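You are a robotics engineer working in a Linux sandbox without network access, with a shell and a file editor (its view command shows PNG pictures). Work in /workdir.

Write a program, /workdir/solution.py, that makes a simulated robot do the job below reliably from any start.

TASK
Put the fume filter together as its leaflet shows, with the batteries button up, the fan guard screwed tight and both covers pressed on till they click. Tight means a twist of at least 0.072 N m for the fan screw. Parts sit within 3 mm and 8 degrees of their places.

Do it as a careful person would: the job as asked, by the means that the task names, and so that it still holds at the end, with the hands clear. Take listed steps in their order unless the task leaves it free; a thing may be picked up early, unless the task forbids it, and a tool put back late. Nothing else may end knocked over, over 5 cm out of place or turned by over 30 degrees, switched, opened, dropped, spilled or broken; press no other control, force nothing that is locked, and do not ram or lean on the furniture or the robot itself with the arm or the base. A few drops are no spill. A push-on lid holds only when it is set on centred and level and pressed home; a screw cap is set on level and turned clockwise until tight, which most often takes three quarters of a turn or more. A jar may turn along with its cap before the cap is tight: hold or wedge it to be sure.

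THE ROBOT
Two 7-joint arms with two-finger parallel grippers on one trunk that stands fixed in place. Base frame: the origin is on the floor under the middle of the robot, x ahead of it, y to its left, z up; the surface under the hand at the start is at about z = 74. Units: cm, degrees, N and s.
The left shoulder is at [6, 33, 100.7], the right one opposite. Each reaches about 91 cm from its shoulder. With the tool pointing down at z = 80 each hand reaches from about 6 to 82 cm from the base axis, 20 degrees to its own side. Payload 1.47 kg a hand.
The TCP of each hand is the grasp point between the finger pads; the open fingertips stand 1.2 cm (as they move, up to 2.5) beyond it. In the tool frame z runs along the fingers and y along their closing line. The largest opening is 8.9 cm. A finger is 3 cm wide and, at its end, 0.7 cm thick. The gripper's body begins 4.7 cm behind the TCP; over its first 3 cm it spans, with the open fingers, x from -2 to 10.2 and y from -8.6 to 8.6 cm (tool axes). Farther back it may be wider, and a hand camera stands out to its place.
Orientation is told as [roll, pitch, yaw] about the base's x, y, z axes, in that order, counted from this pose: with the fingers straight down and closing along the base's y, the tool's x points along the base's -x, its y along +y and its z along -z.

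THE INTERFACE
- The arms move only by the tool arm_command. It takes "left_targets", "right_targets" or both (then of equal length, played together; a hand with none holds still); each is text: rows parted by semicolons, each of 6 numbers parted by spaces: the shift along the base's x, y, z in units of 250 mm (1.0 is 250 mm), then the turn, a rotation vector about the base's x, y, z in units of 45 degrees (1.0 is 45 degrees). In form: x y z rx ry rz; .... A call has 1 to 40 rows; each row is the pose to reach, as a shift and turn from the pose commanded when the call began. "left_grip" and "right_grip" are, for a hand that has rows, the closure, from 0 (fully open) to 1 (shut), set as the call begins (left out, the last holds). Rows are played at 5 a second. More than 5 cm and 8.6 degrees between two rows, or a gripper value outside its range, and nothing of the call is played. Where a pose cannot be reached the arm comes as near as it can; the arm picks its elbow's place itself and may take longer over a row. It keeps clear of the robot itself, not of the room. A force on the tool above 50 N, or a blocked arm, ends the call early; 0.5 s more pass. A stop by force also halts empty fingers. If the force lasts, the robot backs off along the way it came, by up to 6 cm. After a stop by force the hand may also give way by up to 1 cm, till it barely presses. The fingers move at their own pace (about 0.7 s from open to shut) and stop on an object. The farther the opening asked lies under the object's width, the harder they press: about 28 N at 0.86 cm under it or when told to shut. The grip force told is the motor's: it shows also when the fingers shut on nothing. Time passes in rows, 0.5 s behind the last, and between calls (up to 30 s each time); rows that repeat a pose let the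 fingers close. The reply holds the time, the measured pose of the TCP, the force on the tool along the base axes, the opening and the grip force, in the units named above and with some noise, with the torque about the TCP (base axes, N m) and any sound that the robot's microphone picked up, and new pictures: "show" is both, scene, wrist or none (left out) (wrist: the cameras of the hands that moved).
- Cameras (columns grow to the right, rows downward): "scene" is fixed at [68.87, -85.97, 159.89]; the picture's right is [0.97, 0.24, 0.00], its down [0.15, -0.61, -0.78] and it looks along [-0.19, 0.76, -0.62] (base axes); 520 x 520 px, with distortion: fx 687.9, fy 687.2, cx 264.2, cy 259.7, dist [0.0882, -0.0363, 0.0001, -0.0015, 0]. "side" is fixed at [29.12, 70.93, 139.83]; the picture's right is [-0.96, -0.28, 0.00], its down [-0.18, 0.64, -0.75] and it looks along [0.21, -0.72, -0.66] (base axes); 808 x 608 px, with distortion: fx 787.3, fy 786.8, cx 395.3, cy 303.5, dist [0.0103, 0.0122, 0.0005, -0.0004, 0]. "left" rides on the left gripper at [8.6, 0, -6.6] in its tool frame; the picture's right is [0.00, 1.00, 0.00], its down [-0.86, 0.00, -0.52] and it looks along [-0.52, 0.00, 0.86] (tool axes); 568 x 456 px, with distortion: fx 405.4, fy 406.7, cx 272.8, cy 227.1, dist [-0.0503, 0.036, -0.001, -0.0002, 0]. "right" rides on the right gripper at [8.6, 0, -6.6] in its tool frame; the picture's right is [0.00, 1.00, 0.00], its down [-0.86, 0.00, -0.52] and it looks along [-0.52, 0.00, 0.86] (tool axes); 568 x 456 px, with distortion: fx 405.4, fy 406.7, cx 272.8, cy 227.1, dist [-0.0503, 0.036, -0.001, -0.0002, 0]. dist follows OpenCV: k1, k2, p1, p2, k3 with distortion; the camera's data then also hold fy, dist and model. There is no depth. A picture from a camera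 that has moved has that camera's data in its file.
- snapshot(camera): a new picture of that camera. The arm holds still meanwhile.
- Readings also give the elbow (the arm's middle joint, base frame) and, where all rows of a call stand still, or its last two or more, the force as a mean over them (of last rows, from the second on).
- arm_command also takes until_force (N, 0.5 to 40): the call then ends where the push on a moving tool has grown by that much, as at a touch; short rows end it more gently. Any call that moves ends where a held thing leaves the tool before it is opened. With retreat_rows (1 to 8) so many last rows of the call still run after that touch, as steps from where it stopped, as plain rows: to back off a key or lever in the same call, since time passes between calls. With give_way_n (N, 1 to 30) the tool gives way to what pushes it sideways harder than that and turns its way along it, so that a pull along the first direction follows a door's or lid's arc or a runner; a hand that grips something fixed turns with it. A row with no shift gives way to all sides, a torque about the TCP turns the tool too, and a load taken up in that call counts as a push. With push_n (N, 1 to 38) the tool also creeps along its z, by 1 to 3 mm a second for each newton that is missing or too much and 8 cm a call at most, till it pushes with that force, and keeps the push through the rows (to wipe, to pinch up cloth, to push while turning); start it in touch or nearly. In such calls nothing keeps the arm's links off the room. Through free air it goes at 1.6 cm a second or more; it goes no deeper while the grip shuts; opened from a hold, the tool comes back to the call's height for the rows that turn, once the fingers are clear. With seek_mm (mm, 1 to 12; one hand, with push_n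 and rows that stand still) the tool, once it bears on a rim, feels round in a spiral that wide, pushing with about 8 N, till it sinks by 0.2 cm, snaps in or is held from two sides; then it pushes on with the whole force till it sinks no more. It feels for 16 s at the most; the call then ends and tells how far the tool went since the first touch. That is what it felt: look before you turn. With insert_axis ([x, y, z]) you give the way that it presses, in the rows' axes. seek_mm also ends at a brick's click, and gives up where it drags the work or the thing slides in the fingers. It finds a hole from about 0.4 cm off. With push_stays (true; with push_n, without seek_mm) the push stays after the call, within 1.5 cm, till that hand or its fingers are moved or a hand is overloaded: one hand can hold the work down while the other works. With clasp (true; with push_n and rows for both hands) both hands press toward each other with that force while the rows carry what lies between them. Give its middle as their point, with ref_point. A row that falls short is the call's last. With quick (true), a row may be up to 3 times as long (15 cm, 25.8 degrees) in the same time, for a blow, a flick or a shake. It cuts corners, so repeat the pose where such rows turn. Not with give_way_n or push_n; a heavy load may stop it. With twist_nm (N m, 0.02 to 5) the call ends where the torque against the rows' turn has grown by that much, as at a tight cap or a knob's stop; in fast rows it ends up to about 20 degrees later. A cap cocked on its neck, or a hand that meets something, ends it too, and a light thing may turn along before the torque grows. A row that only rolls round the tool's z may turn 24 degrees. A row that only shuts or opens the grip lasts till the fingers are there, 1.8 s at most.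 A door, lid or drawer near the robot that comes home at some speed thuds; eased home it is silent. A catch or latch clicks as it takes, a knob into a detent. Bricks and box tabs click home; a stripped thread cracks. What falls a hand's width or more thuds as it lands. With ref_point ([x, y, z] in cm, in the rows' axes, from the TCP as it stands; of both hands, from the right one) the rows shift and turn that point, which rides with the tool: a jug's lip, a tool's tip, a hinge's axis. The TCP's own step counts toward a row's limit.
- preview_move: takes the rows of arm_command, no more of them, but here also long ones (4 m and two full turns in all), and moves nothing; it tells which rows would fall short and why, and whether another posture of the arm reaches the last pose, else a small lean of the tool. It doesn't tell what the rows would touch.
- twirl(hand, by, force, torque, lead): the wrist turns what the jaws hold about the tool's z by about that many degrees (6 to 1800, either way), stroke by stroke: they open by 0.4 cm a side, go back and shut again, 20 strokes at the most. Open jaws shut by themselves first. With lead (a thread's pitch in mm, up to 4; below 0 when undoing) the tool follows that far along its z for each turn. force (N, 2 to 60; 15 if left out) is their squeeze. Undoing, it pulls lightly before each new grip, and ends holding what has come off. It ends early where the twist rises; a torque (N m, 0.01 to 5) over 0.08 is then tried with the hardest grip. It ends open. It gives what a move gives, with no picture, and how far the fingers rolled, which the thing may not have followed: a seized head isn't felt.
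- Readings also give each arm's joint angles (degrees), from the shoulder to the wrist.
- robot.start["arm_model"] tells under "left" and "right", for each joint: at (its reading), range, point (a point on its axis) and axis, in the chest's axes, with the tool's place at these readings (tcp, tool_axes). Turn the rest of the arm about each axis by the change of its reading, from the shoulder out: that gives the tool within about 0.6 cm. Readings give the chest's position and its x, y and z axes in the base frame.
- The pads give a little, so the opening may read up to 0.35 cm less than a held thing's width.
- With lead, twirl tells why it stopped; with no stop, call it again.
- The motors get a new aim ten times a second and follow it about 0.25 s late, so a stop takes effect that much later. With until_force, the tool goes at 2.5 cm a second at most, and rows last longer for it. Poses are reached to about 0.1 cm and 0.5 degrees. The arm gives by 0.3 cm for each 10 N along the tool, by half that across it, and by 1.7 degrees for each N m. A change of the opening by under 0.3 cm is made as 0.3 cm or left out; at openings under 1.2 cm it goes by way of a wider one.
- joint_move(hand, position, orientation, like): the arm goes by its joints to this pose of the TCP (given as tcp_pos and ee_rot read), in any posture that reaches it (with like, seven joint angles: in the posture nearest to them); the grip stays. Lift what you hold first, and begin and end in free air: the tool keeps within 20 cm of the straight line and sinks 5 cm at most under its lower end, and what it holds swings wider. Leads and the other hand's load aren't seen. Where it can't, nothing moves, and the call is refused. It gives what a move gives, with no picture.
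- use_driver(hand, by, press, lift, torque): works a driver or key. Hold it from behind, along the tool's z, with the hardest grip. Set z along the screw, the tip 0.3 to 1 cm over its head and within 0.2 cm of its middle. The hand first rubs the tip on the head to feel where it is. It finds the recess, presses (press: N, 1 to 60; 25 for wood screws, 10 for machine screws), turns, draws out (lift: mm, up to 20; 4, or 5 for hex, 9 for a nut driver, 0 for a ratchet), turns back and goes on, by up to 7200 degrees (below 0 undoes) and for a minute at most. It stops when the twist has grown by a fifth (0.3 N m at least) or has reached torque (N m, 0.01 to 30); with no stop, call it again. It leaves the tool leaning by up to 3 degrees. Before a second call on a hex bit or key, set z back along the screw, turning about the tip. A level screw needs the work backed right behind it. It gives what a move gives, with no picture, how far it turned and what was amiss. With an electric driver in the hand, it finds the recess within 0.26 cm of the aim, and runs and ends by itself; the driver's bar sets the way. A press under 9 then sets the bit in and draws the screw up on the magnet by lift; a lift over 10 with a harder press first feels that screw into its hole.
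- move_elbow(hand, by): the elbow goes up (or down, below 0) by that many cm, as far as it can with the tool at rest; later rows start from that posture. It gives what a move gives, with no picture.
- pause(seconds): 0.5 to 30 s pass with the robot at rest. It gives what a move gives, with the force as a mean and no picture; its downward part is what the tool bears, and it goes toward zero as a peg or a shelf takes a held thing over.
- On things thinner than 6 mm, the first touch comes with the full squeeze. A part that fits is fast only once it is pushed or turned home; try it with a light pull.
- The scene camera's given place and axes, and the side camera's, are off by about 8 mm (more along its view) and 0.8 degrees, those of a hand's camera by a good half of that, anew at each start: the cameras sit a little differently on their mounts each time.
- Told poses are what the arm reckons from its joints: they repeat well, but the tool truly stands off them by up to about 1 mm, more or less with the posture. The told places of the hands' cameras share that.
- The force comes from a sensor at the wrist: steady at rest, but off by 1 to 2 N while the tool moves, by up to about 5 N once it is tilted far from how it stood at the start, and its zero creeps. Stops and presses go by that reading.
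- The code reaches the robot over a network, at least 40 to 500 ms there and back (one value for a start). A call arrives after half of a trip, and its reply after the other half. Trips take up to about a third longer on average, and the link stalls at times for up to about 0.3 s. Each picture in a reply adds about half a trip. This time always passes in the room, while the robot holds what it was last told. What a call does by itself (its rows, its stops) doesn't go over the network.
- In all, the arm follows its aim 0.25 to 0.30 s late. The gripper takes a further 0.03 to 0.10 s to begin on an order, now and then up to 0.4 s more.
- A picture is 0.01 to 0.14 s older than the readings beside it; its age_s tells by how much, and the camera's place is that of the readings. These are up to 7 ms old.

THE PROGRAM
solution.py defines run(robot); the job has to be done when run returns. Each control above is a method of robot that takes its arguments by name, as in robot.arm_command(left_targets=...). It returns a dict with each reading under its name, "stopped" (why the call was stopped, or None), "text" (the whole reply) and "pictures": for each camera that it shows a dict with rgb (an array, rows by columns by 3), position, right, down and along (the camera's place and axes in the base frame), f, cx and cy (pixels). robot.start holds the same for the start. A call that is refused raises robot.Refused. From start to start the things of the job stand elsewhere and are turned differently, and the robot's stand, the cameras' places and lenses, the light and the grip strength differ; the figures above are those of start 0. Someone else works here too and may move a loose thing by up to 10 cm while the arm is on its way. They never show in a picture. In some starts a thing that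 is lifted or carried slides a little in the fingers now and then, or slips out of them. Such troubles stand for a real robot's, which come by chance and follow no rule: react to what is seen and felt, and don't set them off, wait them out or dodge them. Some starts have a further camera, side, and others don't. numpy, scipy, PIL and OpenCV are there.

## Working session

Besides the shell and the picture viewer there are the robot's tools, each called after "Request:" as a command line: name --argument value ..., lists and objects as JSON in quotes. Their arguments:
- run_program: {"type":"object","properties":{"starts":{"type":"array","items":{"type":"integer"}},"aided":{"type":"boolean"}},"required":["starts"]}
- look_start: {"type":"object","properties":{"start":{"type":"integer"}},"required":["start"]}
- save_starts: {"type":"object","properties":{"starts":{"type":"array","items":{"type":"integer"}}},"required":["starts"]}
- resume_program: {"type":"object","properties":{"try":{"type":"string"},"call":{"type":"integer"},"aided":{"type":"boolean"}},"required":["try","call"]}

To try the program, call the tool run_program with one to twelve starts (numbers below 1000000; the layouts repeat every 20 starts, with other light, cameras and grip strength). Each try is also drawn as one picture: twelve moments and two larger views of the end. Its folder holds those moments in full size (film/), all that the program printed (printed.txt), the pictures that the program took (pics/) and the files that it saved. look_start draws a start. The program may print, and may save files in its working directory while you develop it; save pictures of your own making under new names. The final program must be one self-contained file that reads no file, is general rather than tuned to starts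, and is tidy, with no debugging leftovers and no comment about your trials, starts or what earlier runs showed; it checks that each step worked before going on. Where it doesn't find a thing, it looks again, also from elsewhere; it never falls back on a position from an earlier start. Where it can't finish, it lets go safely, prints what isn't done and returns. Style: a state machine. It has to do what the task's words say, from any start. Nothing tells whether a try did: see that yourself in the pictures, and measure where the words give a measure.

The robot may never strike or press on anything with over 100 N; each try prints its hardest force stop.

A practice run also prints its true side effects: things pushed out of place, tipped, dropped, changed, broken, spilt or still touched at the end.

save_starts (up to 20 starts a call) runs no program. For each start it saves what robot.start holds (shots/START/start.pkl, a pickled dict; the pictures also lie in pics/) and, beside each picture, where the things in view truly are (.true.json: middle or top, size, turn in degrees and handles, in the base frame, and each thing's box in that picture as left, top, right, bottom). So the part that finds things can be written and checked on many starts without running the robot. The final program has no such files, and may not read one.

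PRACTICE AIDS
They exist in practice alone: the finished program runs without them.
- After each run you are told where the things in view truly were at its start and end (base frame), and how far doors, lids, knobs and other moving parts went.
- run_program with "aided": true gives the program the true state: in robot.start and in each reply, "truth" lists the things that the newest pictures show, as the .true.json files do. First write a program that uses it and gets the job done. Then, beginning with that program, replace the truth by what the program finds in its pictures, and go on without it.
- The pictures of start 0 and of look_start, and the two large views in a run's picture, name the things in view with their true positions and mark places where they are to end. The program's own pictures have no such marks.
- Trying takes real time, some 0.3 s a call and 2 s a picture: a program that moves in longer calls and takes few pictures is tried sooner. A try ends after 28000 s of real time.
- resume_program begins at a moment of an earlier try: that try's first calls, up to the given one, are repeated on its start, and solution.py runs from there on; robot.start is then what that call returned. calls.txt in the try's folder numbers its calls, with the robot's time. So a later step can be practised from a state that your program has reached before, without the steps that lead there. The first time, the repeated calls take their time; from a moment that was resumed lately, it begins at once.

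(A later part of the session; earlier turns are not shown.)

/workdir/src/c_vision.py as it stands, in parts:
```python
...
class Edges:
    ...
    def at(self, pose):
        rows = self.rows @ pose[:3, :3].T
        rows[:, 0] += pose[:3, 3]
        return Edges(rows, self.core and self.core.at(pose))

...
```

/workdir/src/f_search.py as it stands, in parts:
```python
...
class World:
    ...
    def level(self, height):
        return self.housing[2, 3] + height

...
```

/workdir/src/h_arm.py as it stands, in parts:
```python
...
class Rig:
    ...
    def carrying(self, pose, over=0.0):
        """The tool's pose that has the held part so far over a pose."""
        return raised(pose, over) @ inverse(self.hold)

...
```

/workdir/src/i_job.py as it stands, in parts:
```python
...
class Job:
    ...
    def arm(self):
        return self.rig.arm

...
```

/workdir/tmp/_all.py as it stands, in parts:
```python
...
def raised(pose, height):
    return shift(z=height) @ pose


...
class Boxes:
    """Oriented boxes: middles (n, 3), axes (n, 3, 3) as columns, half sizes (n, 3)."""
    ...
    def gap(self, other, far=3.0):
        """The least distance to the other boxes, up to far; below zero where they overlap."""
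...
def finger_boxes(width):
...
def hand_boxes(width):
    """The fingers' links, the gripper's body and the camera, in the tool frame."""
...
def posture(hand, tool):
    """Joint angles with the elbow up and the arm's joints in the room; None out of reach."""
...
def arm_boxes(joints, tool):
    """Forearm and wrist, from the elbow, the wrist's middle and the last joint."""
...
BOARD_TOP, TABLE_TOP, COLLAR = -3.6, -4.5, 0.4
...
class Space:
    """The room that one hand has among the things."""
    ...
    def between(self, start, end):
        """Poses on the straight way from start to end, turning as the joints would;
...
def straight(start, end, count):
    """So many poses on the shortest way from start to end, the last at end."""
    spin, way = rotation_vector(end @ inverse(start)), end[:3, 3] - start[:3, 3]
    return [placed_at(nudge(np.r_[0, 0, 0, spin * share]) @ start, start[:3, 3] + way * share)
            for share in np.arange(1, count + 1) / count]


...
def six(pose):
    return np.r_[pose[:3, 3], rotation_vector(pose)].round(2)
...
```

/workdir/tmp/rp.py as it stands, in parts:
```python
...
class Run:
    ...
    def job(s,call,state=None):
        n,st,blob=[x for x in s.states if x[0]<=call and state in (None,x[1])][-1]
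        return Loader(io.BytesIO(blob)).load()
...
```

```bash
cd /workdir && for s in 22 26; do echo == $s; grep -v "^  #" runs/031_start$s/log.txt | tail -60 | cut -c1-220; done
```

```text
== 22
sight [-0.01 -0.01  0.   -0.    0.   -0.1 ] 0.79
at take [ 0.02  0.04  0.01  0.1  -0.07 -0.17]
== FIT @241 fan setbacks=1 cpu=38 wall=424
hold fan [ 0.11  0.01  0.05 -0.04  0.11 -0.07] 0.71 0.62 350
housing [-0.   -0.   -0.   -0.    0.    0.02] 0.62 125
aimed [ 0.03 -0.02  0.63 -0.15  0.25  0.09]
lowered [ 0.    0.02  0.37 -0.25 -0.05 -0.41]
sought [ 0.13  0.02  0.   -0.35  0.75  0.39] n row 1 (left hand): it sank and bears again, or is held from two sides; the commanded pose is now the measured one
lowered [ 0.13  0.02  0.   -0.25  0.75  0.39]
== CHECK @258 fan setbacks=1 cpu=38 wall=476
housing [ 0.05  0.08  0.   -0.    0.    0.14] 0.79 269
seated? [ 0.02  0.03 -0.   -0.02 -0.1   0.22] 0.59
== PLAN @259 fan guard setbacks=0 cpu=38 wall=477
plan fan guard right FIT tilt 0 w 5.6 7.4 cost 1.54 [ 29.71  -0.37  -3.14  -0.    -0.05 -12.86] [  5.5   -0.     1.28   0.    -0.   180.  ]
== TAKE @259 fan guard setbacks=0 cpu=38 wall=477
sight [-0.11  0.04 -0.01  0.   -0.   -0.1 ] 0.97
sight [-0.04 -0.01 -0.01  0.    0.01 -0.  ] 0.93
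at take [-0.03  0.03  0.05  0.29  0.21  0.27]
== FIT @269 fan guard setbacks=0 cpu=39 wall=495
hold fan guard [-0.   -0.01  0.18 -0.23 -0.32 -0.08] 0.7 0.86 632
housing [-0.02 -0.01 -0.   -0.    0.    0.12] 0.68 192
aimed [ 0.02  0.04  0.78 -0.21  0.38  0.03]
lowered [ 0.03  0.02  0.51 -0.21  0.28  0.03]
sought [-0.15  0.04 -0.04 -0.11  0.08 -0.27]  (right hand): it sank and bears again, or is held from two sides; the commanded pose is now the measured one
lowered [-0.15  0.03 -0.04 -0.01  0.08 -0.28]
== CHECK @284 fan guard setbacks=0 cpu=39 wall=550
housing [-0.01 -0.14 -0.    0.   -0.   -0.11] 0.8 366
seated? [-0.11 -0.03 -0.05  0.3  -0.23 -0.23] 0.72
== PLAN @285 screw setbacks=0 cpu=40 wall=550
plan screw left SET_DOWN tilt 84 w 0.9 2.7 cost 1.32 [  -9.56    7.84   -3.25 -100.79   32.07  111.84] [  -0.    -12.     -3.24 -120.44    0.    133.77]
== TAKE @285 screw setbacks=0 cpu=44 wall=554
sight [ 0.1  -0.08  0.   -0.   -0.   -0.75] 1.04
sight [-0.07 -0.08 -0.   -0.    0.    1.  ] 0.83
at take [-0.   -0.05 -0.02  0.04  0.36 -0.04]
== SET_DOWN @299 screw setbacks=0 cpu=44 wall=584
hold screw [-0.03  0.03 -0.   -0.   -0.01  0.01] 0.44 0.44 120
lowered [0.02 0.01 0.04 0.25 0.05 0.26]
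inspect screw (array([  -0.12,  -12.  ,   -3.24,  119.96,    1.11, -133.11]), np.float64(0.86))
== PLAN @322 screw setbacks=0.5 cpu=46 wall=628
plan screw left FIT tilt 28 w 0.9 2.7 cost 1.67 [  -0.12  -12.     -3.24  119.96    1.11 -133.11] [  5.5   2.7   2.3   0.   -0.  -30. ]
== TAKE @322 screw setbacks=0.5 cpu=46 wall=629
sight [ 0.01  0.    0.    0.    0.   -1.  ] 0.85
sight [-0.04 -0.02 -0.   -0.    0.   -4.75] 0.84
at take [-0.   -0.    0.01  0.06 -0.13  0.02]
== FIT @334 screw setbacks=0.5 cpu=47 wall=655
TROUBLE the part has left the fingers
== RECOVER @335 screw setbacks=1.5 cpu=47 wall=662
== LOCATE @335 screw setbacks=1.5 cpu=47 wall=662
TROUBLE the arm finds no way
== RECOVER @336 screw setbacks=2.5 cpu=48 wall=667
== LOCATE @336 screw setbacks=2.5 cpu=48 wall=667
TROUBLE the arm finds no way
== RECOVER @337 screw setbacks=3.5 cpu=49 wall=670
== LOCATE @337 screw setbacks=3.5 cpu=49 wall=670
TROUBLE the arm finds no way
== RECOVER @338 screw setbacks=4.5 cpu=50 wall=673
== LOCATE @338 screw setbacks=4.5 cpu=50 wall=673
TROUBLE the arm finds no way
== FINISH @339 screw setbacks=5.5 cpu=51 wall=675
END cpu=51
== 26
found yellow filter [ -26.65   -5.94   -0.43    1.13   -1.68 -179.83] 0.44
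inspect yellow filter (array([-26.43,  -6.06,  -0.99,  -0.02,   0.06, 179.79]), np.float64(0.57))
found screw [   0.37   -8.41   -3.23 -115.27   10.19  127.98] 0.81
inspect screw (array([   0.42,   -8.43,   -3.23, -116.86,    7.26,  129.75]), np.float64(0.83))
found screw [ -2.1  -21.52  -3.23  40.1   76.93 -44.58] 0.75
inspect screw (array([ -2.14, -21.52,  -3.23,  37.22,  77.93, -41.38]), np.float64(0.8))
== PLAN @109 battery setbacks=0 cpu=53 wall=239
plan battery right FIT tilt 0 w 1.8 3.6 cost 1.07 [ 7.63  9.43 -1.04 -0.03 -0.   30.02] [-7.4  1.2 -0.6 -0.  -0.  30. ]
== TAKE @109 battery setbacks=0 cpu=54 wall=241
sight [-0.01  0.01 -0.   -0.   -0.   -0.  ] 0.58
sight [-0.  0. -0. -0. -0. -0.] 0.52
at take [ 0.09  0.03  0.01  0.   -0.09 -0.32]
== FIT @119 battery setbacks=0 cpu=55 wall=260
TROUBLE the arm finds no way
== RECOVER @119 battery setbacks=1 cpu=55 wall=260
== SET_DOWN @120 battery setbacks=1 cpu=56 wall=262
hold battery [-0.   -0.01  0.28  0.02 -0.17  0.  ] 0.49 0.78 116
lowered [ 0.04  0.04 -0.12 -0.17 -0.04  0.02]
inspect battery (array([-15.1 ,  -9.11,  -1.02,  -0.03,   0.02,  84.35]), np.float64(0.51))
== PLAN @141 battery setbacks=1.5 cpu=59 wall=300
plan battery left FIT tilt 0 w 1.8 3.6 cost 1.02 [-15.1   -9.11  -1.02  -0.02  -0.03 -95.65] [ -7.4   1.2  -0.6  -0.   -0.  -90. ]
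== TAKE @141 battery setbacks=1.5 cpu=61 wall=303
sight [-0.02 -0.05 -0.    0.    0.    0.  ] 0.7
sight [-0.05  0.01 -0.    0.    0.    0.  ] 0.74
at take [-0.01  0.02 -0.04 -0.2  -0.17 -0.06]
== FIT @149 battery setbacks=1.5 cpu=61 wall=316
hold battery [-0.1  -0.    0.   -0.21 -0.32 -0.  ] 0.72 0.77 112
housing [ 0.06 -0.02  0.   -0.   -0.   -0.05] 0.93 260
aimed [-0.11  0.04  3.88  0.08 -0.15  0.09]
lowered [-0.07  0.03  3.53  0.08 -0.15 -0.41]
sought [-0.2   0.08 -0.13 -1.02 -0.15 -0.41]  (left hand): it sank and bears again, or is held from two sides; the commanded pose is now the measured one
lowered [-0.18  0.07 -0.13 -1.02 -0.15 -0.41]
== CHECK @164 battery setbacks=1.5 cpu=62 wall=362
housing [-0.05 -0.09  0.   -0.    0.    0.09] 0.86 302
seated? [-0.02  0.01 -0.08  0.05  0.21 -0.  ] 0.61
== PLAN @165 battery setbacks=0 cpu=62 wall=362
plan battery left FIT tilt 0 w 1.8 3.6 cost 1.02 [-20.31 -17.11  -1.02  -0.02  -0.03 -83.13] [ -7.4  -1.2  -0.6  -0.   -0.  -90. ]
== TAKE @165 battery setbacks=0 cpu=63 wall=363
sight [ 0.03  0.02 -0.    0.    0.    0.  ] 0.71
sight [ 0.    0.05 -0.    0.    0.    0.  ] 0.67
at take [ 0.02  0.   -0.   -0.12 -0.25  0.3 ]
== FIT @173 battery setbacks=0 cpu=63 wall=373
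TROUBLE the part has left the fingers
== RECOVER @174 battery setbacks=1 cpu=63 wall=376
== LOCATE @174 battery setbacks=1 cpu=63 wall=376
TROUBLE the arm finds no way
== RECOVER @186 battery setbacks=2 cpu=65 wall=393
== LOCATE @186 battery setbacks=2 cpu=65 wall=393
TROUBLE the arm finds no way
== RECOVER @195 battery setbacks=3 cpu=66 wall=406
== LOCATE @195 battery setbacks=3 cpu=66 wall=406
TROUBLE the arm finds no way
== RECOVER @204 battery setbacks=4 cpu=67 wall=418
== LOCATE @204 battery setbacks=4 cpu=67 wall=418
TROUBLE the arm finds no way
== RECOVER @213 battery setbacks=5 cpu=69 wall=430
== LOCATE @213 battery setbacks=5 cpu=69 wall=430
TROUBLE the arm finds no way
== FINISH @222 battery setbacks=6 cpu=70 wall=444
END cpu=70
```

```bash
cd /workdir && cat src/head.py src/a_geometry.py src/b_robot_model.py; cat tmp/rp.py tmp/dev.py tmp/build.py
```

```text
import contextlib
import copy
import enum
import functools
import itertools
import math
from dataclasses import dataclass, field, replace

import cv2
import numpy as np
from scipy import ndimage
from scipy.spatial.transform import Rotation

# --------------------------------------------------------------------------- geometry
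# A pose is a 4 x 4 matrix. Lengths are in cm, angles in degrees.

X, Y, Z = np.eye(3)


def unit(v):
    v = np.asarray(v, float)
    return v / np.maximum(np.linalg.norm(v, axis=-1, keepdims=True), 1e-12)


def shift(x=0.0, y=0.0, z=0.0):
    pose = np.eye(4)
    pose[:3, 3] = x, y, z
    return pose


def turn(axis, degrees):
    pose = np.eye(4)
    pose[:3, :3] = cv2.Rodrigues(unit(axis) * math.radians(degrees))[0]
    return pose


def nudge(step):
    """The pose of six numbers: a shift and a rotation vector."""
    pose = shift(*step[:3])
    pose[:3, :3] = cv2.Rodrigues(np.radians(step[3:]))[0]
    return pose


def rotation_vector(matrix):
    return Rotation.from_matrix(matrix[:3, :3]).as_rotvec(degrees=True)


def inverse(pose):
    back = np.eye(4)
    back[:3, :3] = pose[:3, :3].T
    back[:3, 3] = -pose[:3, :3].T @ pose[:3, 3]
    return back


def place(pose, points):
    return np.asarray(points, float) @ pose[:3, :3].T + pose[:3, 3]


def placed_at(pose, point):
    """The same orientation at another point."""
    moved = pose.copy()
    moved[:3, 3] = point
    return moved


def raised(pose, height):
    return shift(z=height) @ pose


def frame(z_axis, y_hint, origin=(0, 0, 0)):
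    z_axis = unit(z_axis)
    x_axis = unit(np.cross(y_hint, z_axis))
    pose = shift(*origin)
    pose[:3, :3] = np.column_stack([x_axis, np.cross(z_axis, x_axis), z_axis])
    return pose


def angle_between(a, b):
    return math.degrees(math.acos(np.clip(np.dot(unit(a), unit(b)), -1.0, 1.0)))


def distance(pose_a, pose_b):
    return float(np.linalg.norm(pose_a[:3, 3] - pose_b[:3, 3]))


def swivel(pose_a, pose_b):
    """The angle between the orientations of two poses."""
    return math.degrees(math.acos(np.clip(((pose_a[:3, :3] * pose_b[:3, :3]).sum() - 1) / 2, -1, 1)))


def compass(count):
    """Level unit vectors, evenly spread."""
    angles = np.linspace(0, 2 * np.pi, count, endpoint=False)
    return np.c_[np.cos(angles), np.sin(angles), np.zeros(count)]


DOWN = turn(Y, 180)  # the tool at roll, pitch and yaw zero
CUBE = np.array(list(itertools.product((-1.0, 1.0), repeat=3)))


class Boxes:
    """Oriented boxes: middles (n, 3), axes (n, 3, 3) as columns, half sizes (n, 3)."""

    def __init__(self, middles=(), axes=(), halves=()):
        self.middles = np.reshape(middles, (-1, 3)).astype(float)
        self.axes = np.reshape(axes, (-1, 3, 3)).astype(float)
        self.halves = np.reshape(halves, (-1, 3)).astype(float)

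    @classmethod
    def spanning(cls, *spans):
        """Boxes along the axes, each given as (x0, x1, y0, y1, z0, z1)."""
        ends = np.reshape(spans, (-1, 3, 2))
        return cls(ends.mean(2), [np.eye(3)] * len(ends), np.abs(np.diff(ends)) / 2)

    @classmethod
    def bar(cls, start, end, half_width, half_depth, side=X):
        """A box from one point to another, half_depth thick toward side."""
        axes = frame(np.subtract(end, start), side)[:3, :3]
        length = np.linalg.norm(np.subtract(end, start))
        return cls(np.add(start, end) / 2, axes, (half_width, half_depth, length / 2))

    @classmethod
    def rod(cls, radius, low, high):
        """A six-sided prism round the z axis."""
        slab = cls.spanning((-radius, radius, -0.5 * radius, 0.5 * radius, low, high))
        return slab + slab.at(turn(Z, 60)) + slab.at(turn(Z, 120))

    def __add__(self, other):
        return Boxes(np.r_[self.middles, other.middles], np.r_[self.axes, other.axes],
                     np.r_[self.halves, other.halves])

    def at(self, pose):
        return Boxes(place(pose, self.middles), pose[:3, :3] @ self.axes, self.halves)

    def grown(self, margin):
        return Boxes(self.middles, self.axes, self.halves + margin)

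    def corners(self):
        return self.middles[:, None] + (CUBE * self.halves[:, None]) @ self.axes.swapaxes(1, 2)

    def gap(self, other, far=3.0):
        """The least distance to the other boxes, up to far; below zero where they overlap."""
        apart = other.middles[None] - self.middles[:, None]
        spans = [np.abs(b.axes) @ b.halves[..., None] for b in (self, other)]
        near = (np.abs(apart) < spans[0][:, None, :, 0] + spans[1][None, :, :, 0] + far).all(2)
        mine, theirs = np.nonzero(near)
        if not len(mine):
            return far
        a, b = self.axes[mine].swapaxes(1, 2), other.axes[theirs].swapaxes(1, 2)
        crossed = unit(np.cross(a[:, :, None], b[:, None]).reshape(-1, 9, 3) + 1e-9)
        tests = np.concatenate([a, b, crossed], 1)
        gaps = (np.abs(tests @ apart[mine, theirs][..., None])
                - np.abs(tests @ self.axes[mine]) @ self.halves[mine][..., None]
                - np.abs(tests @ other.axes[theirs]) @ other.halves[theirs][..., None])
        return min(far, float(gaps.max(1).min()))

    def hide(self, eye, points):
        """Which points lie behind or in one of the boxes, as seen from eye."""
        if not len(self.middles) or not len(points):
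            return np.zeros(len(points), bool)
        origin = (eye - self.middles)[:, None] @ self.axes
        ray = (points - eye)[None] @ self.axes
        ray = np.where(np.abs(ray) < 1e-9, 1e-9, ray)
        one, two = (-self.halves[:, None] - origin) / ray, (self.halves[:, None] - origin) / ray
        enter, leave = np.minimum(one, two).max(2), np.maximum(one, two).min(2)
        return ((enter < leave) & (enter < 1) & (leave > 0)).any(0)


# --------------------------------------------------------------------------- the robot's shape

HANDS = ("right", "left")
SIDE = {"right": -1.0, "left": 1.0}
OPEN = 8.89
LENS = frame((-0.5158, 0, 0.8567), (-0.8567, 0, -0.5158), (8.6, 0, -6.6))  # camera in the tool
UPPER_ARM, FOREARM, WRIST_OFFSET, WRIST_TO_TCP = (5.25, 29.3), (-7.75, 34.25), 7.6, 24.7
JOINT_RANGE = np.array([[-170, 170], [-110, 112], [-170, 170], [32, 170],
                        [-170, 170], [14, 165], [-168, 168]])
ARM_BASES = Boxes.spanning((-2, 14, 25, 41, 60, 108), (-2, 14, -41, -25, 60, 108), (-12, 14, -45, 45, 0, 75))


def fingertip(width):
    """How far the fingertips stand beyond the TCP at an opening."""
    return math.sqrt(5.5 ** 2 - (width / 2 - 0.9) ** 2) - 3.0


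@functools.lru_cache(maxsize=256)
def finger_boxes(width):
    tip, inner = fingertip(width), width / 2
    boxes = Boxes()
    for side in (-1, 1):
        boxes += Boxes.spanning(
            (-1.55, 1.55, side * inner, side * (inner + 0.72), tip - 1.2, tip),
            (-1.6, 1.6, side * inner, side * (inner + 1.35), tip - 4.4, tip - 1.2))
    return boxes


@functools.lru_cache(maxsize=256)
def hand_boxes(width):
    """The fingers' links, the gripper's body and the camera, in the tool frame."""
    tip, inner = fingertip(width), width / 2
    boxes = Boxes()
    for side in (-1, 1):
        boxes += Boxes.bar((0, side * (inner + 0.7), tip - 3.9),
                           (0, side * (inner + 3.0), tip - 6.6), 1.0, 1.6)
    return (boxes + Boxes.bar((3, 0, -12.8), (8.5, 0, -8.8), 0.7, 0.7, Y)
            + Boxes.spanning((-2.6, 2.6, -5.4, 5.4, -7.7, -4.7), (-3.8, 3.8, -5.4, 5.4, -19, -7.7),
                             (-6.1, -3.0, -2.5, 2.5, -12.3, -7.8))
            + Boxes.spanning((-1.5, 1.5, -1.3, 1.3, -3.0, 0.0)).at(LENS))


def posture(hand, tool):
    """Joint angles with the elbow up and the arm's joints in the room; None out of reach."""
    mirror = np.diag([1.0, -SIDE[hand], 1.0, 1.0])
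    tool = mirror @ tool @ mirror
    shoulder, way = np.array([6.0, -33.0, 100.7]), tool[:3, 2]
    flange = tool[:3, 3] - WRIST_TO_TCP * way - shoulder
    upper, fore = math.hypot(*UPPER_ARM), math.hypot(*FOREARM)
    forearm = unit([flange[0], flange[1], -0.3 * np.linalg.norm(flange)])
    for _ in range(12):
        wrist = flange - WRIST_OFFSET * unit(forearm - forearm @ way * way)
        span = min(np.linalg.norm(wrist), upper + fore - 1e-6)
        bend = math.acos(max(-1.0, (span ** 2 - upper ** 2 - fore ** 2) / (2 * upper * fore)))
        swing = math.atan2(wrist[1], wrist[0])
        lean = (math.atan2(math.hypot(*wrist[:2]), wrist[2])
                - math.atan2(fore * math.sin(bend), upper + fore * math.cos(bend)))
        pitch = lean + bend - math.atan2(*FOREARM)
        out = np.array([math.cos(swing), math.sin(swing), 0.0])
        forearm = unit(0.4 * forearm + math.sin(pitch) * out + math.cos(pitch) * Z)
    swing, pitch, lift = np.degrees([swing, pitch, lean - math.atan2(*UPPER_ARM)])
    rest = (turn(Y, -pitch) @ turn(Z, -swing) @ tool @ turn(Z, 180))[:3, :3]
    angles = np.r_[swing, lift, 0.0, pitch - lift, np.degrees(
        [math.atan2(rest[1, 2], rest[0, 2]), math.acos(min(1.0, rest[2, 2])),
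         math.atan2(rest[2, 1], -rest[2, 0])])]
    if (angles < JOINT_RANGE[:, 0]).any() or (angles > JOINT_RANGE[:, 1]).any():
        return None
    elbow = upper * (math.sin(lean) * out + math.cos(lean) * Z)
    return angles, place(mirror, shoulder + np.array([elbow, wrist, flange]))


def arm_boxes(joints, tool):
    """Forearm and wrist, from the elbow, the wrist's middle and the last joint."""
    elbow, wrist, flange = joints
    across = np.cross(flange - wrist, tool[:3, 2])
    return (Boxes.bar(elbow, wrist, 5.5, 5.5, across)
            + Boxes.bar(wrist - 4.5 * unit(flange - wrist), flange, 4.8, 7.0, across)
            + Boxes.bar(flange - 4 * tool[:3, 2], flange + 7 * tool[:3, 2], 4.2, 4.2, across))


def forward(hand, angles):
    """The tool's pose and the arm's joints, as posture gives them, at these joint angles."""
    mirror = np.diag([1.0, -SIDE[hand], 1.0, 1.0])
    elbow = (shift(6, -33, 100.7) @ turn(Z, angles[0]) @ turn(Y, angles[1]) @ turn(Z, angles[2])
             @ shift(UPPER_ARM[0], 0, UPPER_ARM[1]) @ turn(Y, angles[3]))
    wrist = elbow @ shift(FOREARM[0], 0, FOREARM[1]) @ turn(Z, angles[4]) @ turn(Y, angles[5])
    flange = wrist @ shift(x=-WRIST_OFFSET)
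    tool = flange @ turn(Z, angles[6] + 180) @ shift(z=WRIST_TO_TCP)
    return mirror @ tool @ mirror, place(mirror, [p[:3, 3] for p in (elbow, wrist, flange)])


def facing(hand, yaw, pitch=0.0):
    """The tool pointing down, turned inward by yaw; at a pitch of 31 its camera looks down."""
    return turn(Z, SIDE[hand] * yaw) @ turn(Y, pitch) @ DOWN


def aimed_at(attitude, point, away):
    """The tool's pose, in this attitude, whose camera sees a point from so far away."""
    camera = placed_at(attitude, (0, 0, 0)) @ LENS
    return placed_at(attitude, point - away * camera[:3, 2] - camera[:3, 3])


"""replay helpers: states and views of a run"""
import sys,re; sys.path.insert(0,'/workdir/tmp')
from lib import *
import _all, ov
class Run:
    def __init__(s,name):
        s.name=name; s.P=ov.pics(name); s.lines=open(f'/workdir/runs/{name}/log.txt').read().splitlines()
        s.width={}; w={'r':OPEN,'l':OPEN}; s.hand={}
        for l in s.lines:
            m=re.match(r'  #(\d+) t=\S+ (\w) .* w=([\d.]+)',l)
            if m: w[m.group(2)]=float(m.group(3))
            m=re.match(r'  #(\d+) look (\w+)',l)
            if m: s.width[int(m.group(1))]=w[m.group(2)[0]]; s.hand[int(m.group(1))]=m.group(2)
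        s.states=[]
        with open(f'/workdir/runs/{name}/states.pkl','rb') as f:
            while True:
                try: s.states.append(pickle.load(f))
                except EOFError: break
    def job(s,call,state=None):
        n,st,blob=[x for x in s.states if x[0]<=call and state in (None,x[1])][-1]
        return Loader(io.BytesIO(blob)).load()
    def view(s,n,job):
        f=s.P[n]; p=json.load(open(f[:-4]+'.json')); p['rgb']=cv2.imread(f)[...,::-1]
        v=View(p,s.width[n],job.rig.arms[s.hand[n]].mount); v.name=n; return v
    def looks(s,a,b): return [n for n in sorted(s.P) if a<=n<=b]
    def spans(s,state):
        return [(x[0],y[0]) for x,y in zip(s.states,s.states[1:]) if x[1]==state]
    def noted(s,prefix):
        out=[];n=0
        for l in s.lines:
            m=re.match(r'  #(\d+)',l)
            if m: n=int(m.group(1))
            if l.startswith(prefix): out.append((n,l))
        return out
def tile(v,edges,pose,r=100,S=2,text='',screens=Boxes(),c=None):
    m=find_marks(v,edges,pose,2,screens+v.fingers())
    return ov.tile(bgr(v),v.project(place(pose,m.points)),v.project(pose[:3,3]) if c is None else c,r,S,f'{v.name} {text}')


import pickle, os, time, io
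np.set_printoptions(precision=2, suppress=True, linewidth=200)
LOG = None
T0 = time.time()
CALLS = [0]
def note(*words):
    global LOG
    if LOG is None: LOG = open('log.txt', 'a')
    print(*words, file=LOG, flush=True)
def six(pose):
    return np.r_[pose[:3, 3], rotation_vector(pose)].round(2)
class Spy:
    def __init__(self, robot): self.robot, self.start, self.Refused = robot, robot.start, robot.Refused
    def __getattr__(self, control):
        def call(**arguments):
            try: r = getattr(self.robot, control)(**arguments)
            except self.Refused as e:
                CALLS[0] += 1; note(f'  #{CALLS[0]} REFUSED {control}', str(e)[:200]); raise
            CALLS[0] += 1
            if control == 'snapshot':
                note(f'  #{CALLS[0]} look {arguments["camera"]}'); return r
            hand = arguments.get('hand') or ('left' if 'left_targets' in arguments else 'right')
            opts = {k.replace(hand + '_', ''): (round(float(v), 3) if isinstance(v, float) else v) for k, v in arguments.items() if not k.endswith('targets') and k not in ('position', 'orientation', 'like', 'hand')}
            rows = arguments.get(hand + '_targets', '').count(';') + 1
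            extra = {k: v for k, v in r.items() if not k.startswith(('left_', 'right_', 'chest', 'stopped', 'right ', 'left ')) and k not in ('time', 'text', 'pictures', 'truth') and v}
            g = lambda n: r[hand + '_' + n]
            note(f"  #{CALLS[0]} t={r['time']:.1f} {hand[0]} {control[:9]} n={rows} {opts} p={g('tcp_pos')} r={g('ee_rot')} f={g('force')} w={g('grip_width')} j={np.round(g('joint angles')).astype(int).tolist()}", (r['stopped'] or '').split(';')[0][10:], extra or '')
            return r
        return call
_look = Arm.look
def look(self):
    view = _look(self); view.name = CALLS[0]; return view
Arm.look = look
SHOWN = []
def show(view, edges, pose, label):
    m = find_marks(view, edges, pose, 2, view.fingers())
    with open('shown.pkl', 'ab') as f:
        pickle.dump((view.name, label, view.project(place(pose, m.points)).astype(np.float32), view.project(pose[:3, 3]), view.width, pose), f)
class Saver(pickle.Pickler):
    def persistent_id(self, o):
        if isinstance(o, Spy): return 'robot'
        if isinstance(o, Kind): return 'K' + o.name
        if isinstance(o, State): return 'S' + o.name
        if isinstance(o, type) and o.__name__ in globals() and o.__module__ == Job.__module__: return 'C' + o.__name__
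class Loader(pickle.Unpickler):
    robot = None
    def persistent_load(self, p):
        if p == 'robot': return self.robot
        return {'K': lambda n: [k for k in KINDS if k.name == n][0], 'S': lambda n: State[n], 'C': lambda n: globals()[n]}[p[0]](p[1:])
def checkpoint(job):
    note(f'== {job.state.name} @{CALLS[0]} {job.step.kind.name if job.step else ""} setbacks={job.setbacks} cpu={time.process_time():.0f} wall={time.time()-T0:.0f}')
    for arm in job.rig.arms.values(): arm.reading = {k: v for k, v in arm.reading.items() if k not in ('pictures', 'truth')}
    with open('states.pkl', 'ab') as f:
        b = io.BytesIO(); Saver(b).dump(job); pickle.dump((CALLS[0], job.state.name, b.getvalue()), f)
def load_job(folder, call, robot=None, name=None):
    with open(f'/workdir/runs/{folder}/states.pkl', 'rb') as f:
        while True:
            n, state, blob = pickle.load(f)
            if n == call and name in (None, state): break
    loader = Loader(io.BytesIO(blob)); loader.robot = robot
    return loader.load()
RESUME = None
def run(robot):
    robot = Spy(robot)
    if RESUME:
        job = load_job(*RESUME[:2], robot); CALLS[0] = RESUME[1]
        job.rig.arm.reading = robot.start
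    else:
        job = Job(robot)
    try: job.run()
    except Exception:
        import traceback; note(traceback.format_exc()); raise
    note('END', f'cpu={time.process_time():.0f}')
MOST_SETBACKS = 5
Job.located = None
World.guard_missed = False
"""build.py final | dev [run call] [extra.py]"""
import glob,sys
src=''.join(open(f).read() for f in ['/workdir/src/head.py']+sorted(glob.glob('/workdir/src/[a-z]_*.py')))
args=sys.argv[2:]
if sys.argv[1]=='final':
    src=''.join(l for l in src.splitlines(True) if '#DEV' not in l)
else:
    src+=open('/workdir/tmp/dev.py').read()
    for f in [a for a in args if a.endswith('.py')]: src+=open(f).read()
    args=[a for a in args if not a.endswith('.py')]
    if args: src+=f'RESUME = ({args[0]!r}, {args[1]})\n'
open('/workdir/solution.py','w').write(src.rstrip()+'\n')
compile(src,'solution.py','exec'); print(len(src.splitlines()),'lines')
```

```bash
cd /workdir && cat > tmp/d1.py <<'EOF'
from rp import *
def explain(space, pose, width, load=Boxes()):
    r = posture(space.hand, pose)
    if r is None: return 'unreachable'
    w=round(width,1)
    return dict(j=r[0].round(), fing=round((finger_boxes(w)+load).at(pose).gap(space.things,3),2), hand=round(hand_boxes(w).at(pose).gap(space.solids,3)-0.4,2), arm=round(arm_boxes(r[1],pose).gap(space.things,4)-1,2))
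if __name__=='__main__':
  for name,call in (('031_start22',335),('031_start26',174)):
    R=Run(name); job=R.job(call,'LOCATE'); w=job.world; arm=job.arm
    print(name, arm.hand, six(arm.aim), arm.width, job.part.kind.name, six(job.part.pose), 'level', w.level(BOARD_TOP))
    sp=Space(w,arm.hand)
    print(' start', explain(sp,arm.aim,arm.width))
EOF
cd tmp && OMP_NUM_THREADS=1 timeout 100 python3 d1.py; cd ..; grep -n "" runs/031_start26/log.txt | sed -n '/LOCATE @174/,/LOCATE @195/p' | cut -c1-230; grep -n "" runs/031_start22/log.txt | sed -n '/FIT @334/,/LOCATE @337/p' | cut -c1-230
```

```text
031_start22 left [ 58.59   1.35  86.1  136.07 -11.47 -16.33] 0.0 screw [  57.12   -0.54   83.95   20.82  -66.1  -164.51] level 74.87761244589831
 start {'j': array([ 17.,  38.,   0.,  89.,  49.,  68., -18.]), 'fing': -0.5, 'hand': 2.38, 'arm': 3}
031_start26 left [ 59.66  10.26  88.76 179.89   0.44  -0.41] 0.97 battery [  59.64   10.25   85.04   -0.02   -0.17 -179.42] level 74.91172079244056
 start {'j': array([23., 26.,  0., 96.,  0., 59., 23.]), 'fing': -0.5, 'hand': 1.66, 'arm': 3}
232:== LOCATE @174 battery setbacks=1 cpu=63 wall=376
233:  #175 t=305.9 l joint_mov n=1 {} p=[56.83, 11.03, 88.54] r=[0.3, -0.2, -179.9] f=[0.0, 0.3, 0.0] w=0.97 j=[23, 20, 0, 104, 0, 56, 23]  
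234:  #176 t=307.1 l joint_mov n=1 {} p=[50.96, 12.26, 88.54] r=[0.2, -0.2, -179.9] f=[0.1, 0.2, -0.2] w=0.97 j=[24, 10, 1, 118, 0, 51, 25]  
235:  #177 t=311.4 l joint_mov n=1 {} p=[50.22, 11.91, 89.92] r=[-0.3, 0.0, 0.1] f=[-0.1, 0.4, 0.0] w=0.97 j=[22, 8, 3, 119, 0, 53, -154]  
236:  #178 t=312.8 l joint_mov n=1 {} p=[59.02, 9.99, 89.95] r=[-0.3, 0.2, -0.4] f=[-0.2, 0.1, -0.3] w=0.97 j=[21, 24, 3, 96, -1, 60, -156]  
237:  #179 look left
238:  #180 t=315.4 l joint_mov n=1 {} p=[60.29, 8.77, 89.91] r=[0.3, 0.0, 89.8] f=[0.3, 0.0, 0.4] w=0.97 j=[23, 28, 1, 91, 0, 62, -66]  
239:  #181 look left
240:  #182 t=316.7 l joint_mov n=1 {} p=[56.36, 9.66, 90.02] r=[0.2, 0.0, 89.7] f=[0.3, 0.0, 0.0] w=0.97 j=[24, 20, 1, 102, 0, 58, -65]  
241:  #183 t=318.8 l joint_mov n=1 {} p=[56.36, 17.25, 87.38] r=[0.6, 50.0, 90.3] f=[-0.7, -0.1, -1.2] w=0.97 j=[-1, 21, 1, 116, 59, 62, -128]  
242:  #184 t=319.7 l joint_mov n=1 {} p=[60.27, 16.59, 87.4] r=[0.6, 50.0, 90.2] f=[-0.6, 0.0, -1.2] w=0.97 j=[-1, 27, 2, 106, 58, 64, -125]  
243:  #185 look left
244:  #186 t=322.6 l joint_mov n=1 {} p=[28.28, 50.22, 104.72] r=[0.0, 0.0, 59.9] f=[0.0, 0.6, -0.4] w=0.97 j=[-35, -39, -2, 138, -1, 82, -157]  
245:TROUBLE the arm finds no way
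246:== RECOVER @186 battery setbacks=2 cpu=65 wall=393
247:== LOCATE @186 battery setbacks=2 cpu=65 wall=393
248:  #187 t=325.4 l joint_mov n=1 {} p=[58.97, 9.85, 89.94] r=[0.0, 0.3, -0.3] f=[-0.2, -0.4, -0.2] w=0.97 j=[22, 24, 1, 96, -1, 60, -156]  
249:  #188 look left
250:  #189 t=328.0 l joint_mov n=1 {} p=[60.26, 8.76, 89.91] r=[0.4, 0.0, 90.0] f=[-0.1, 0.2, -0.4] w=0.97 j=[23, 28, 1, 91, 0, 62, -66]  
251:  #190 look left
252:  #191 t=329.2 l joint_mov n=1 {} p=[56.28, 9.66, 89.99] r=[0.1, 0.1, 89.8] f=[-0.2, 0.0, -0.1] w=0.97 j=[23, 20, 2, 103, 0, 58, -65]  
253:  #192 t=331.2 l joint_mov n=1 {} p=[56.35, 17.24, 87.44] r=[0.4, 50.0, 89.9] f=[-0.7, 0.3, -1.8] w=0.97 j=[-3, 21, 3, 116, 59, 62, -128]  
254:  #193 t=332.1 l joint_mov n=1 {} p=[60.34, 16.55, 87.4] r=[0.7, 50.0, 90.0] f=[-0.5, -0.2, -1.6] w=0.97 j=[-2, 27, 3, 106, 57, 63, -125]  
255:  #194 look left
256:  #195 t=335.1 l joint_mov n=1 {} p=[28.21, 50.28, 104.81] r=[-0.1, 0.2, 59.8] f=[-0.1, 0.1, -0.2] w=0.97 j=[-35, -39, -2, 137, -1, 82, -157]  
257:TROUBLE the arm finds no way
258:== RECOVER @195 battery setbacks=3 cpu=66 wall=406
259:== LOCATE @195 battery setbacks=3 cpu=66 wall=406
481:== FIT @334 screw setbacks=0.5 cpu=47 wall=655
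482:  #335 t=519.0 l arm_comma n=29 {} p=[58.57, 1.25, 86.07] r=[43.8, -8.5, 166.9] f=[0.3, 0.0, -0.7] w=0.0 j=[21, 38, -6, 88, 52, 70, -20]  row 18 (left hand): the held thing left the tool 
483:TROUBLE the part has left the fingers
484:== RECOVER @335 screw setbacks=1.5 cpu=47 wall=662
485:== LOCATE @335 screw setbacks=1.5 cpu=47 wall=662
486:  #336 t=524.0 l joint_mov n=1 {} p=[28.07, 49.8, 104.98] r=[0.1, -0.1, 60.1] f=[-0.2, 0.1, 0.0] w=0.0 j=[-35, -40, -2, 138, -1, 82, -156]  
487:TROUBLE the arm finds no way
488:== RECOVER @336 screw setbacks=2.5 cpu=48 wall=667
489:== LOCATE @336 screw setbacks=2.5 cpu=48 wall=667
490:  #337 t=526.6 l joint_mov n=1 {} p=[28.07, 49.81, 105.0] r=[0.1, -0.1, 60.1] f=[-0.1, 0.2, 0.0] w=0.0 j=[-35, -40, -2, 138, -1, 82, -156]  
491:TROUBLE the arm finds no way
492:== RECOVER @337 screw setbacks=3.5 cpu=49 wall=670
493:== LOCATE @337 screw setbacks=3.5 cpu=49 wall=670
```

```bash
cd /workdir && cat > tmp/d2.py <<'EOF'
from d1 import *
R=Run('031_start26'); job=R.job(119,'FIT'); w=job.world; arm=job.arm; rig=job.rig
sp=Space(w,arm.hand,rig.part)
step=job.step
goal=raised(rig.carrying(w.housing@job.transfer.goal, step.entry-step.fall+1),2.5)
print(six(arm.aim), explain(sp,arm.aim,arm.width,rig.load))
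print(six(goal), explain(sp,goal,arm.width,rig.load))
print(explain(sp,rig.carrying(w.housing@job.transfer.goal),arm.width))
print(sp.between(arm.aim,goal))
for a in straight(arm.aim,goal,10): print(explain(sp,a,arm.width,rig.load))
EOF
cd tmp && OMP_NUM_THREADS=1 timeout 100 python3 d2.py; cd ..; grep -v "^  #" runs/031_start23/log.txt | sed -n '/plan screwdriver/,$p' | cut -c1-250;  grep -v "^  #" runs/031_start22/log.txt | grep -B8 -A10 "fingers missed" | cut -c1-250
```

```text
[ 70.88  -5.1   84.2   89.62 156.09   0.  ] {'j': array([ 23.,  60.,   0.,  46.,  -0.,  74., -97.]), 'fing': 3, 'hand': 2.6, 'arm': 3}
[ 62.59   9.93  88.72  89.41 156.1   -0.03] unreachable
{'j': array([ 37.,  63.,   0.,  45.,  -0.,  72., -83.]), 'fing': 0.21, 'hand': 2.6, 'arm': 3}
None
{'j': array([ 25.,  59.,   0.,  47.,  -0.,  74., -96.]), 'fing': 2.89, 'hand': 2.6, 'arm': 3}
{'j': array([ 26.,  58.,   0.,  47.,  -0.,  74., -94.]), 'fing': 2.91, 'hand': 2.6, 'arm': 3}
{'j': array([ 27.,  58.,   0.,  47.,  -0.,  75., -93.]), 'fing': 2.09, 'hand': 2.6, 'arm': 3}
{'j': array([ 29.,  58.,   0.,  47.,  -0.,  75., -91.]), 'fing': 1.26, 'hand': 2.6, 'arm': 3}
{'j': array([ 30.,  58.,   0.,  46.,  -0.,  76., -90.]), 'fing': 1.64, 'hand': 2.6, 'arm': 3}
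{'j': array([ 32.,  58.,   0.,  45.,  -0.,  77., -89.]), 'fing': 1.69, 'hand': 2.6, 'arm': 3}
{'j': array([ 33.,  59.,   0.,  43.,  -0.,  78., -87.]), 'fing': 2.14, 'hand': 2.6, 'arm': 3}
{'j': array([ 34.,  60.,   0.,  41.,  -0.,  80., -86.]), 'fing': 2.59, 'hand': 2.6, 'arm': 3}
{'j': array([ 36.,  61.,   0.,  37.,  -0.,  82., -85.]), 'fing': 3, 'hand': 2.6, 'arm': 3}
unreachable
plan screwdriver right DRIVE tilt 0 w 3.1 4.9 cost 0.26 [ 26.51  -9.55   1.15   0.79  -0.24 104.82] [ 26.5   -9.5    1.15   0.     0.   104.82]
== TAKE @366 screwdriver setbacks=0 cpu=54 wall=785
sight [-0.22  0.    0.02 -0.13  0.63  2.57] 0.34
sight [ 0.02  0.09 -0.    1.   -0.89  3.17] 0.26
at take [ 0.02  0.03 -0.03  0.14 -0.05 -0.08]
== DRIVE @376 screwdriver setbacks=0 cpu=54 wall=803
hold screwdriver [-0.01 -0.   -0.   -0.06 -0.25  0.  ] 0.33 0.34 252
housing [-0.   -0.07  0.    0.   -0.   -0.8 ] 0.76 535
guard [ 0.02 -0.01 -0.04  0.    0.18 -0.08] 0.95 338
hole 1.2
 tip [5.66 2.6  2.41]
opped: the twist has grown tip [5.22 3.1  1.83]
hold screwdriver [ 0.    0.02  0.   -0.15 -0.31 -0.01] 0.22 0.33 252
hold screwdriver [ 0.02  0.03  0.   -0.15 -0.15 -0.01] 0.22 0.32 252
== FIT @395 screwdriver setbacks=0 cpu=55 wall=1068
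hold screwdriver [ 0.    0.02  0.   -0.09 -0.29 -0.01] 0.24 0.35 252
TROUBLE the part is not seen in the fingers
== RECOVER @399 screwdriver setbacks=1 cpu=55 wall=1074
== DRIVE @400 screwdriver setbacks=1 cpu=55 wall=1076
hold screwdriver [-0.03  0.02  0.   -0.16 -0.14 -0.01] 0.22 0.33 252
hold screwdriver [ 0.    0.02  0.   -0.14 -0.28 -0.01] 0.22 0.33 252
== FIT @408 screwdriver setbacks=1 cpu=56 wall=1086
hold screwdriver [-0.    0.03 -0.   -0.03 -0.31 -0.01] 0.27 0.32 254
TROUBLE the part is not seen in the fingers
== RECOVER @412 screwdriver setbacks=2 cpu=56 wall=1092
== DRIVE @413 screwdriver setbacks=2 cpu=56 wall=1093
hold screwdriver [ 0.02  0.02  0.   -0.13 -0.19 -0.01] 0.21 0.34 252
hold screwdriver [ 0.01  0.03  0.   -0.05 -0.2  -0.01] 0.23 0.34 254
== FIT @421 screwdriver setbacks=2 cpu=57 wall=1104
hold screwdriver [-0.04  0.02 -0.    0.01 -0.12 -0.01] 0.26 0.33 252
TROUBLE the part is not seen in the fingers
== RECOVER @425 screwdriver setbacks=3 cpu=57 wall=1110
== DRIVE @426 screwdriver setbacks=3 cpu=57 wall=1112
hold screwdriver [ 0.02  0.02  0.   -0.06 -0.18  0.  ] 0.22 0.32 254
hold screwdriver [ 0.02  0.02  0.   -0.06 -0.19 -0.01] 0.23 0.33 254
== FIT @434 screwdriver setbacks=3 cpu=58 wall=1122
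hold screwdriver [ 0.    0.02 -0.    0.01 -0.29 -0.01] 0.25 0.34 254
TROUBLE the part is not seen in the fingers
== RECOVER @438 screwdriver setbacks=4 cpu=58 wall=1129
== DRIVE @439 screwdriver setbacks=4 cpu=58 wall=1131
hold screwdriver [-0.01  0.    0.01 -0.17 -0.33 -0.01] 0.23 0.33 252
hold screwdriver [ 0.02  0.02  0.   -0.05 -0.29  0.  ] 0.25 0.36 254
== FIT @447 screwdriver setbacks=4 cpu=59 wall=1142
hold screwdriver [ 0.    0.02  0.    0.03 -0.25  0.  ] 0.23 0.32 254
TROUBLE the part is not seen in the fingers
== RECOVER @451 screwdriver setbacks=5 cpu=59 wall=1149
== DRIVE @452 screwdriver setbacks=5 cpu=59 wall=1151
hold screwdriver [ 0.    0.01  0.   -0.08 -0.32 -0.01] 0.25 0.33 252
hold screwdriver [ 0.01  0.02  0.   -0.01 -0.27 -0.  ] 0.25 0.34 254
== FIT @460 screwdriver setbacks=5 cpu=59 wall=1162
hold screwdriver [ 0.01  0.02  0.    0.05 -0.29 -0.  ] 0.27 0.34 254
TROUBLE the part is not seen in the fingers
== FINISH @464 screwdriver setbacks=6 cpu=60 wall=1169
END cpu=60
housing [-0.11  0.04 -0.    0.   -0.   -0.01] 0.8 344
seated? [-0.08  0.02  0.02 -0.16  0.78 -0.08] 0.79
== PLAN @201 fan setbacks=0 cpu=32 wall=365
plan fan left FIT tilt 0 w 5.0 6.8 cost 1.19 [  -3.01  -10.43   -2.91    0.04   -0.04 -100.8 ] [  5.5   0.    0.7   0.   -0.  180. ]
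== TAKE @201 fan setbacks=0 cpu=32 wall=365
sight [ 0.06 -0.08 -0.01 -0.    0.    0.01] 0.87
sight [-0.16  0.18 -0.    0.    0.   -0.98] 0.06
at take [ 0.05 -0.04 -0.01 -0.09  0.27 -0.32]
TROUBLE the fingers missed the part
== RECOVER @211 fan setbacks=1 cpu=33 wall=379
== LOCATE @212 fan setbacks=1 cpu=33 wall=380
inspect fan (array([ -11.91,  -10.  ,   -2.94,    0.04,   -0.04, -102.77]), np.float64(0.76))
inspect fan (array([ -11.89,  -10.01,   -2.91,    0.04,   -0.04, -102.79]), np.float64(0.81))
== PLAN @233 fan setbacks=1 cpu=37 wall=413
plan fan left FIT tilt 0 w 5.0 6.8 cost 1.26 [-11.89 -10.01  -2.91  -0.04  -0.03  77.21] [5.5 0.  0.7 0.  0.  0. ]
== TAKE @233 fan setbacks=1 cpu=37 wall=413
sight [ 0.04 -0.01 -0.    0.    0.    0.06] 0.76
sight [-0.01 -0.01  0.   -0.    0.   -0.1 ] 0.79
at take [ 0.02  0.04  0.01  0.1  -0.07 -0.17]
```

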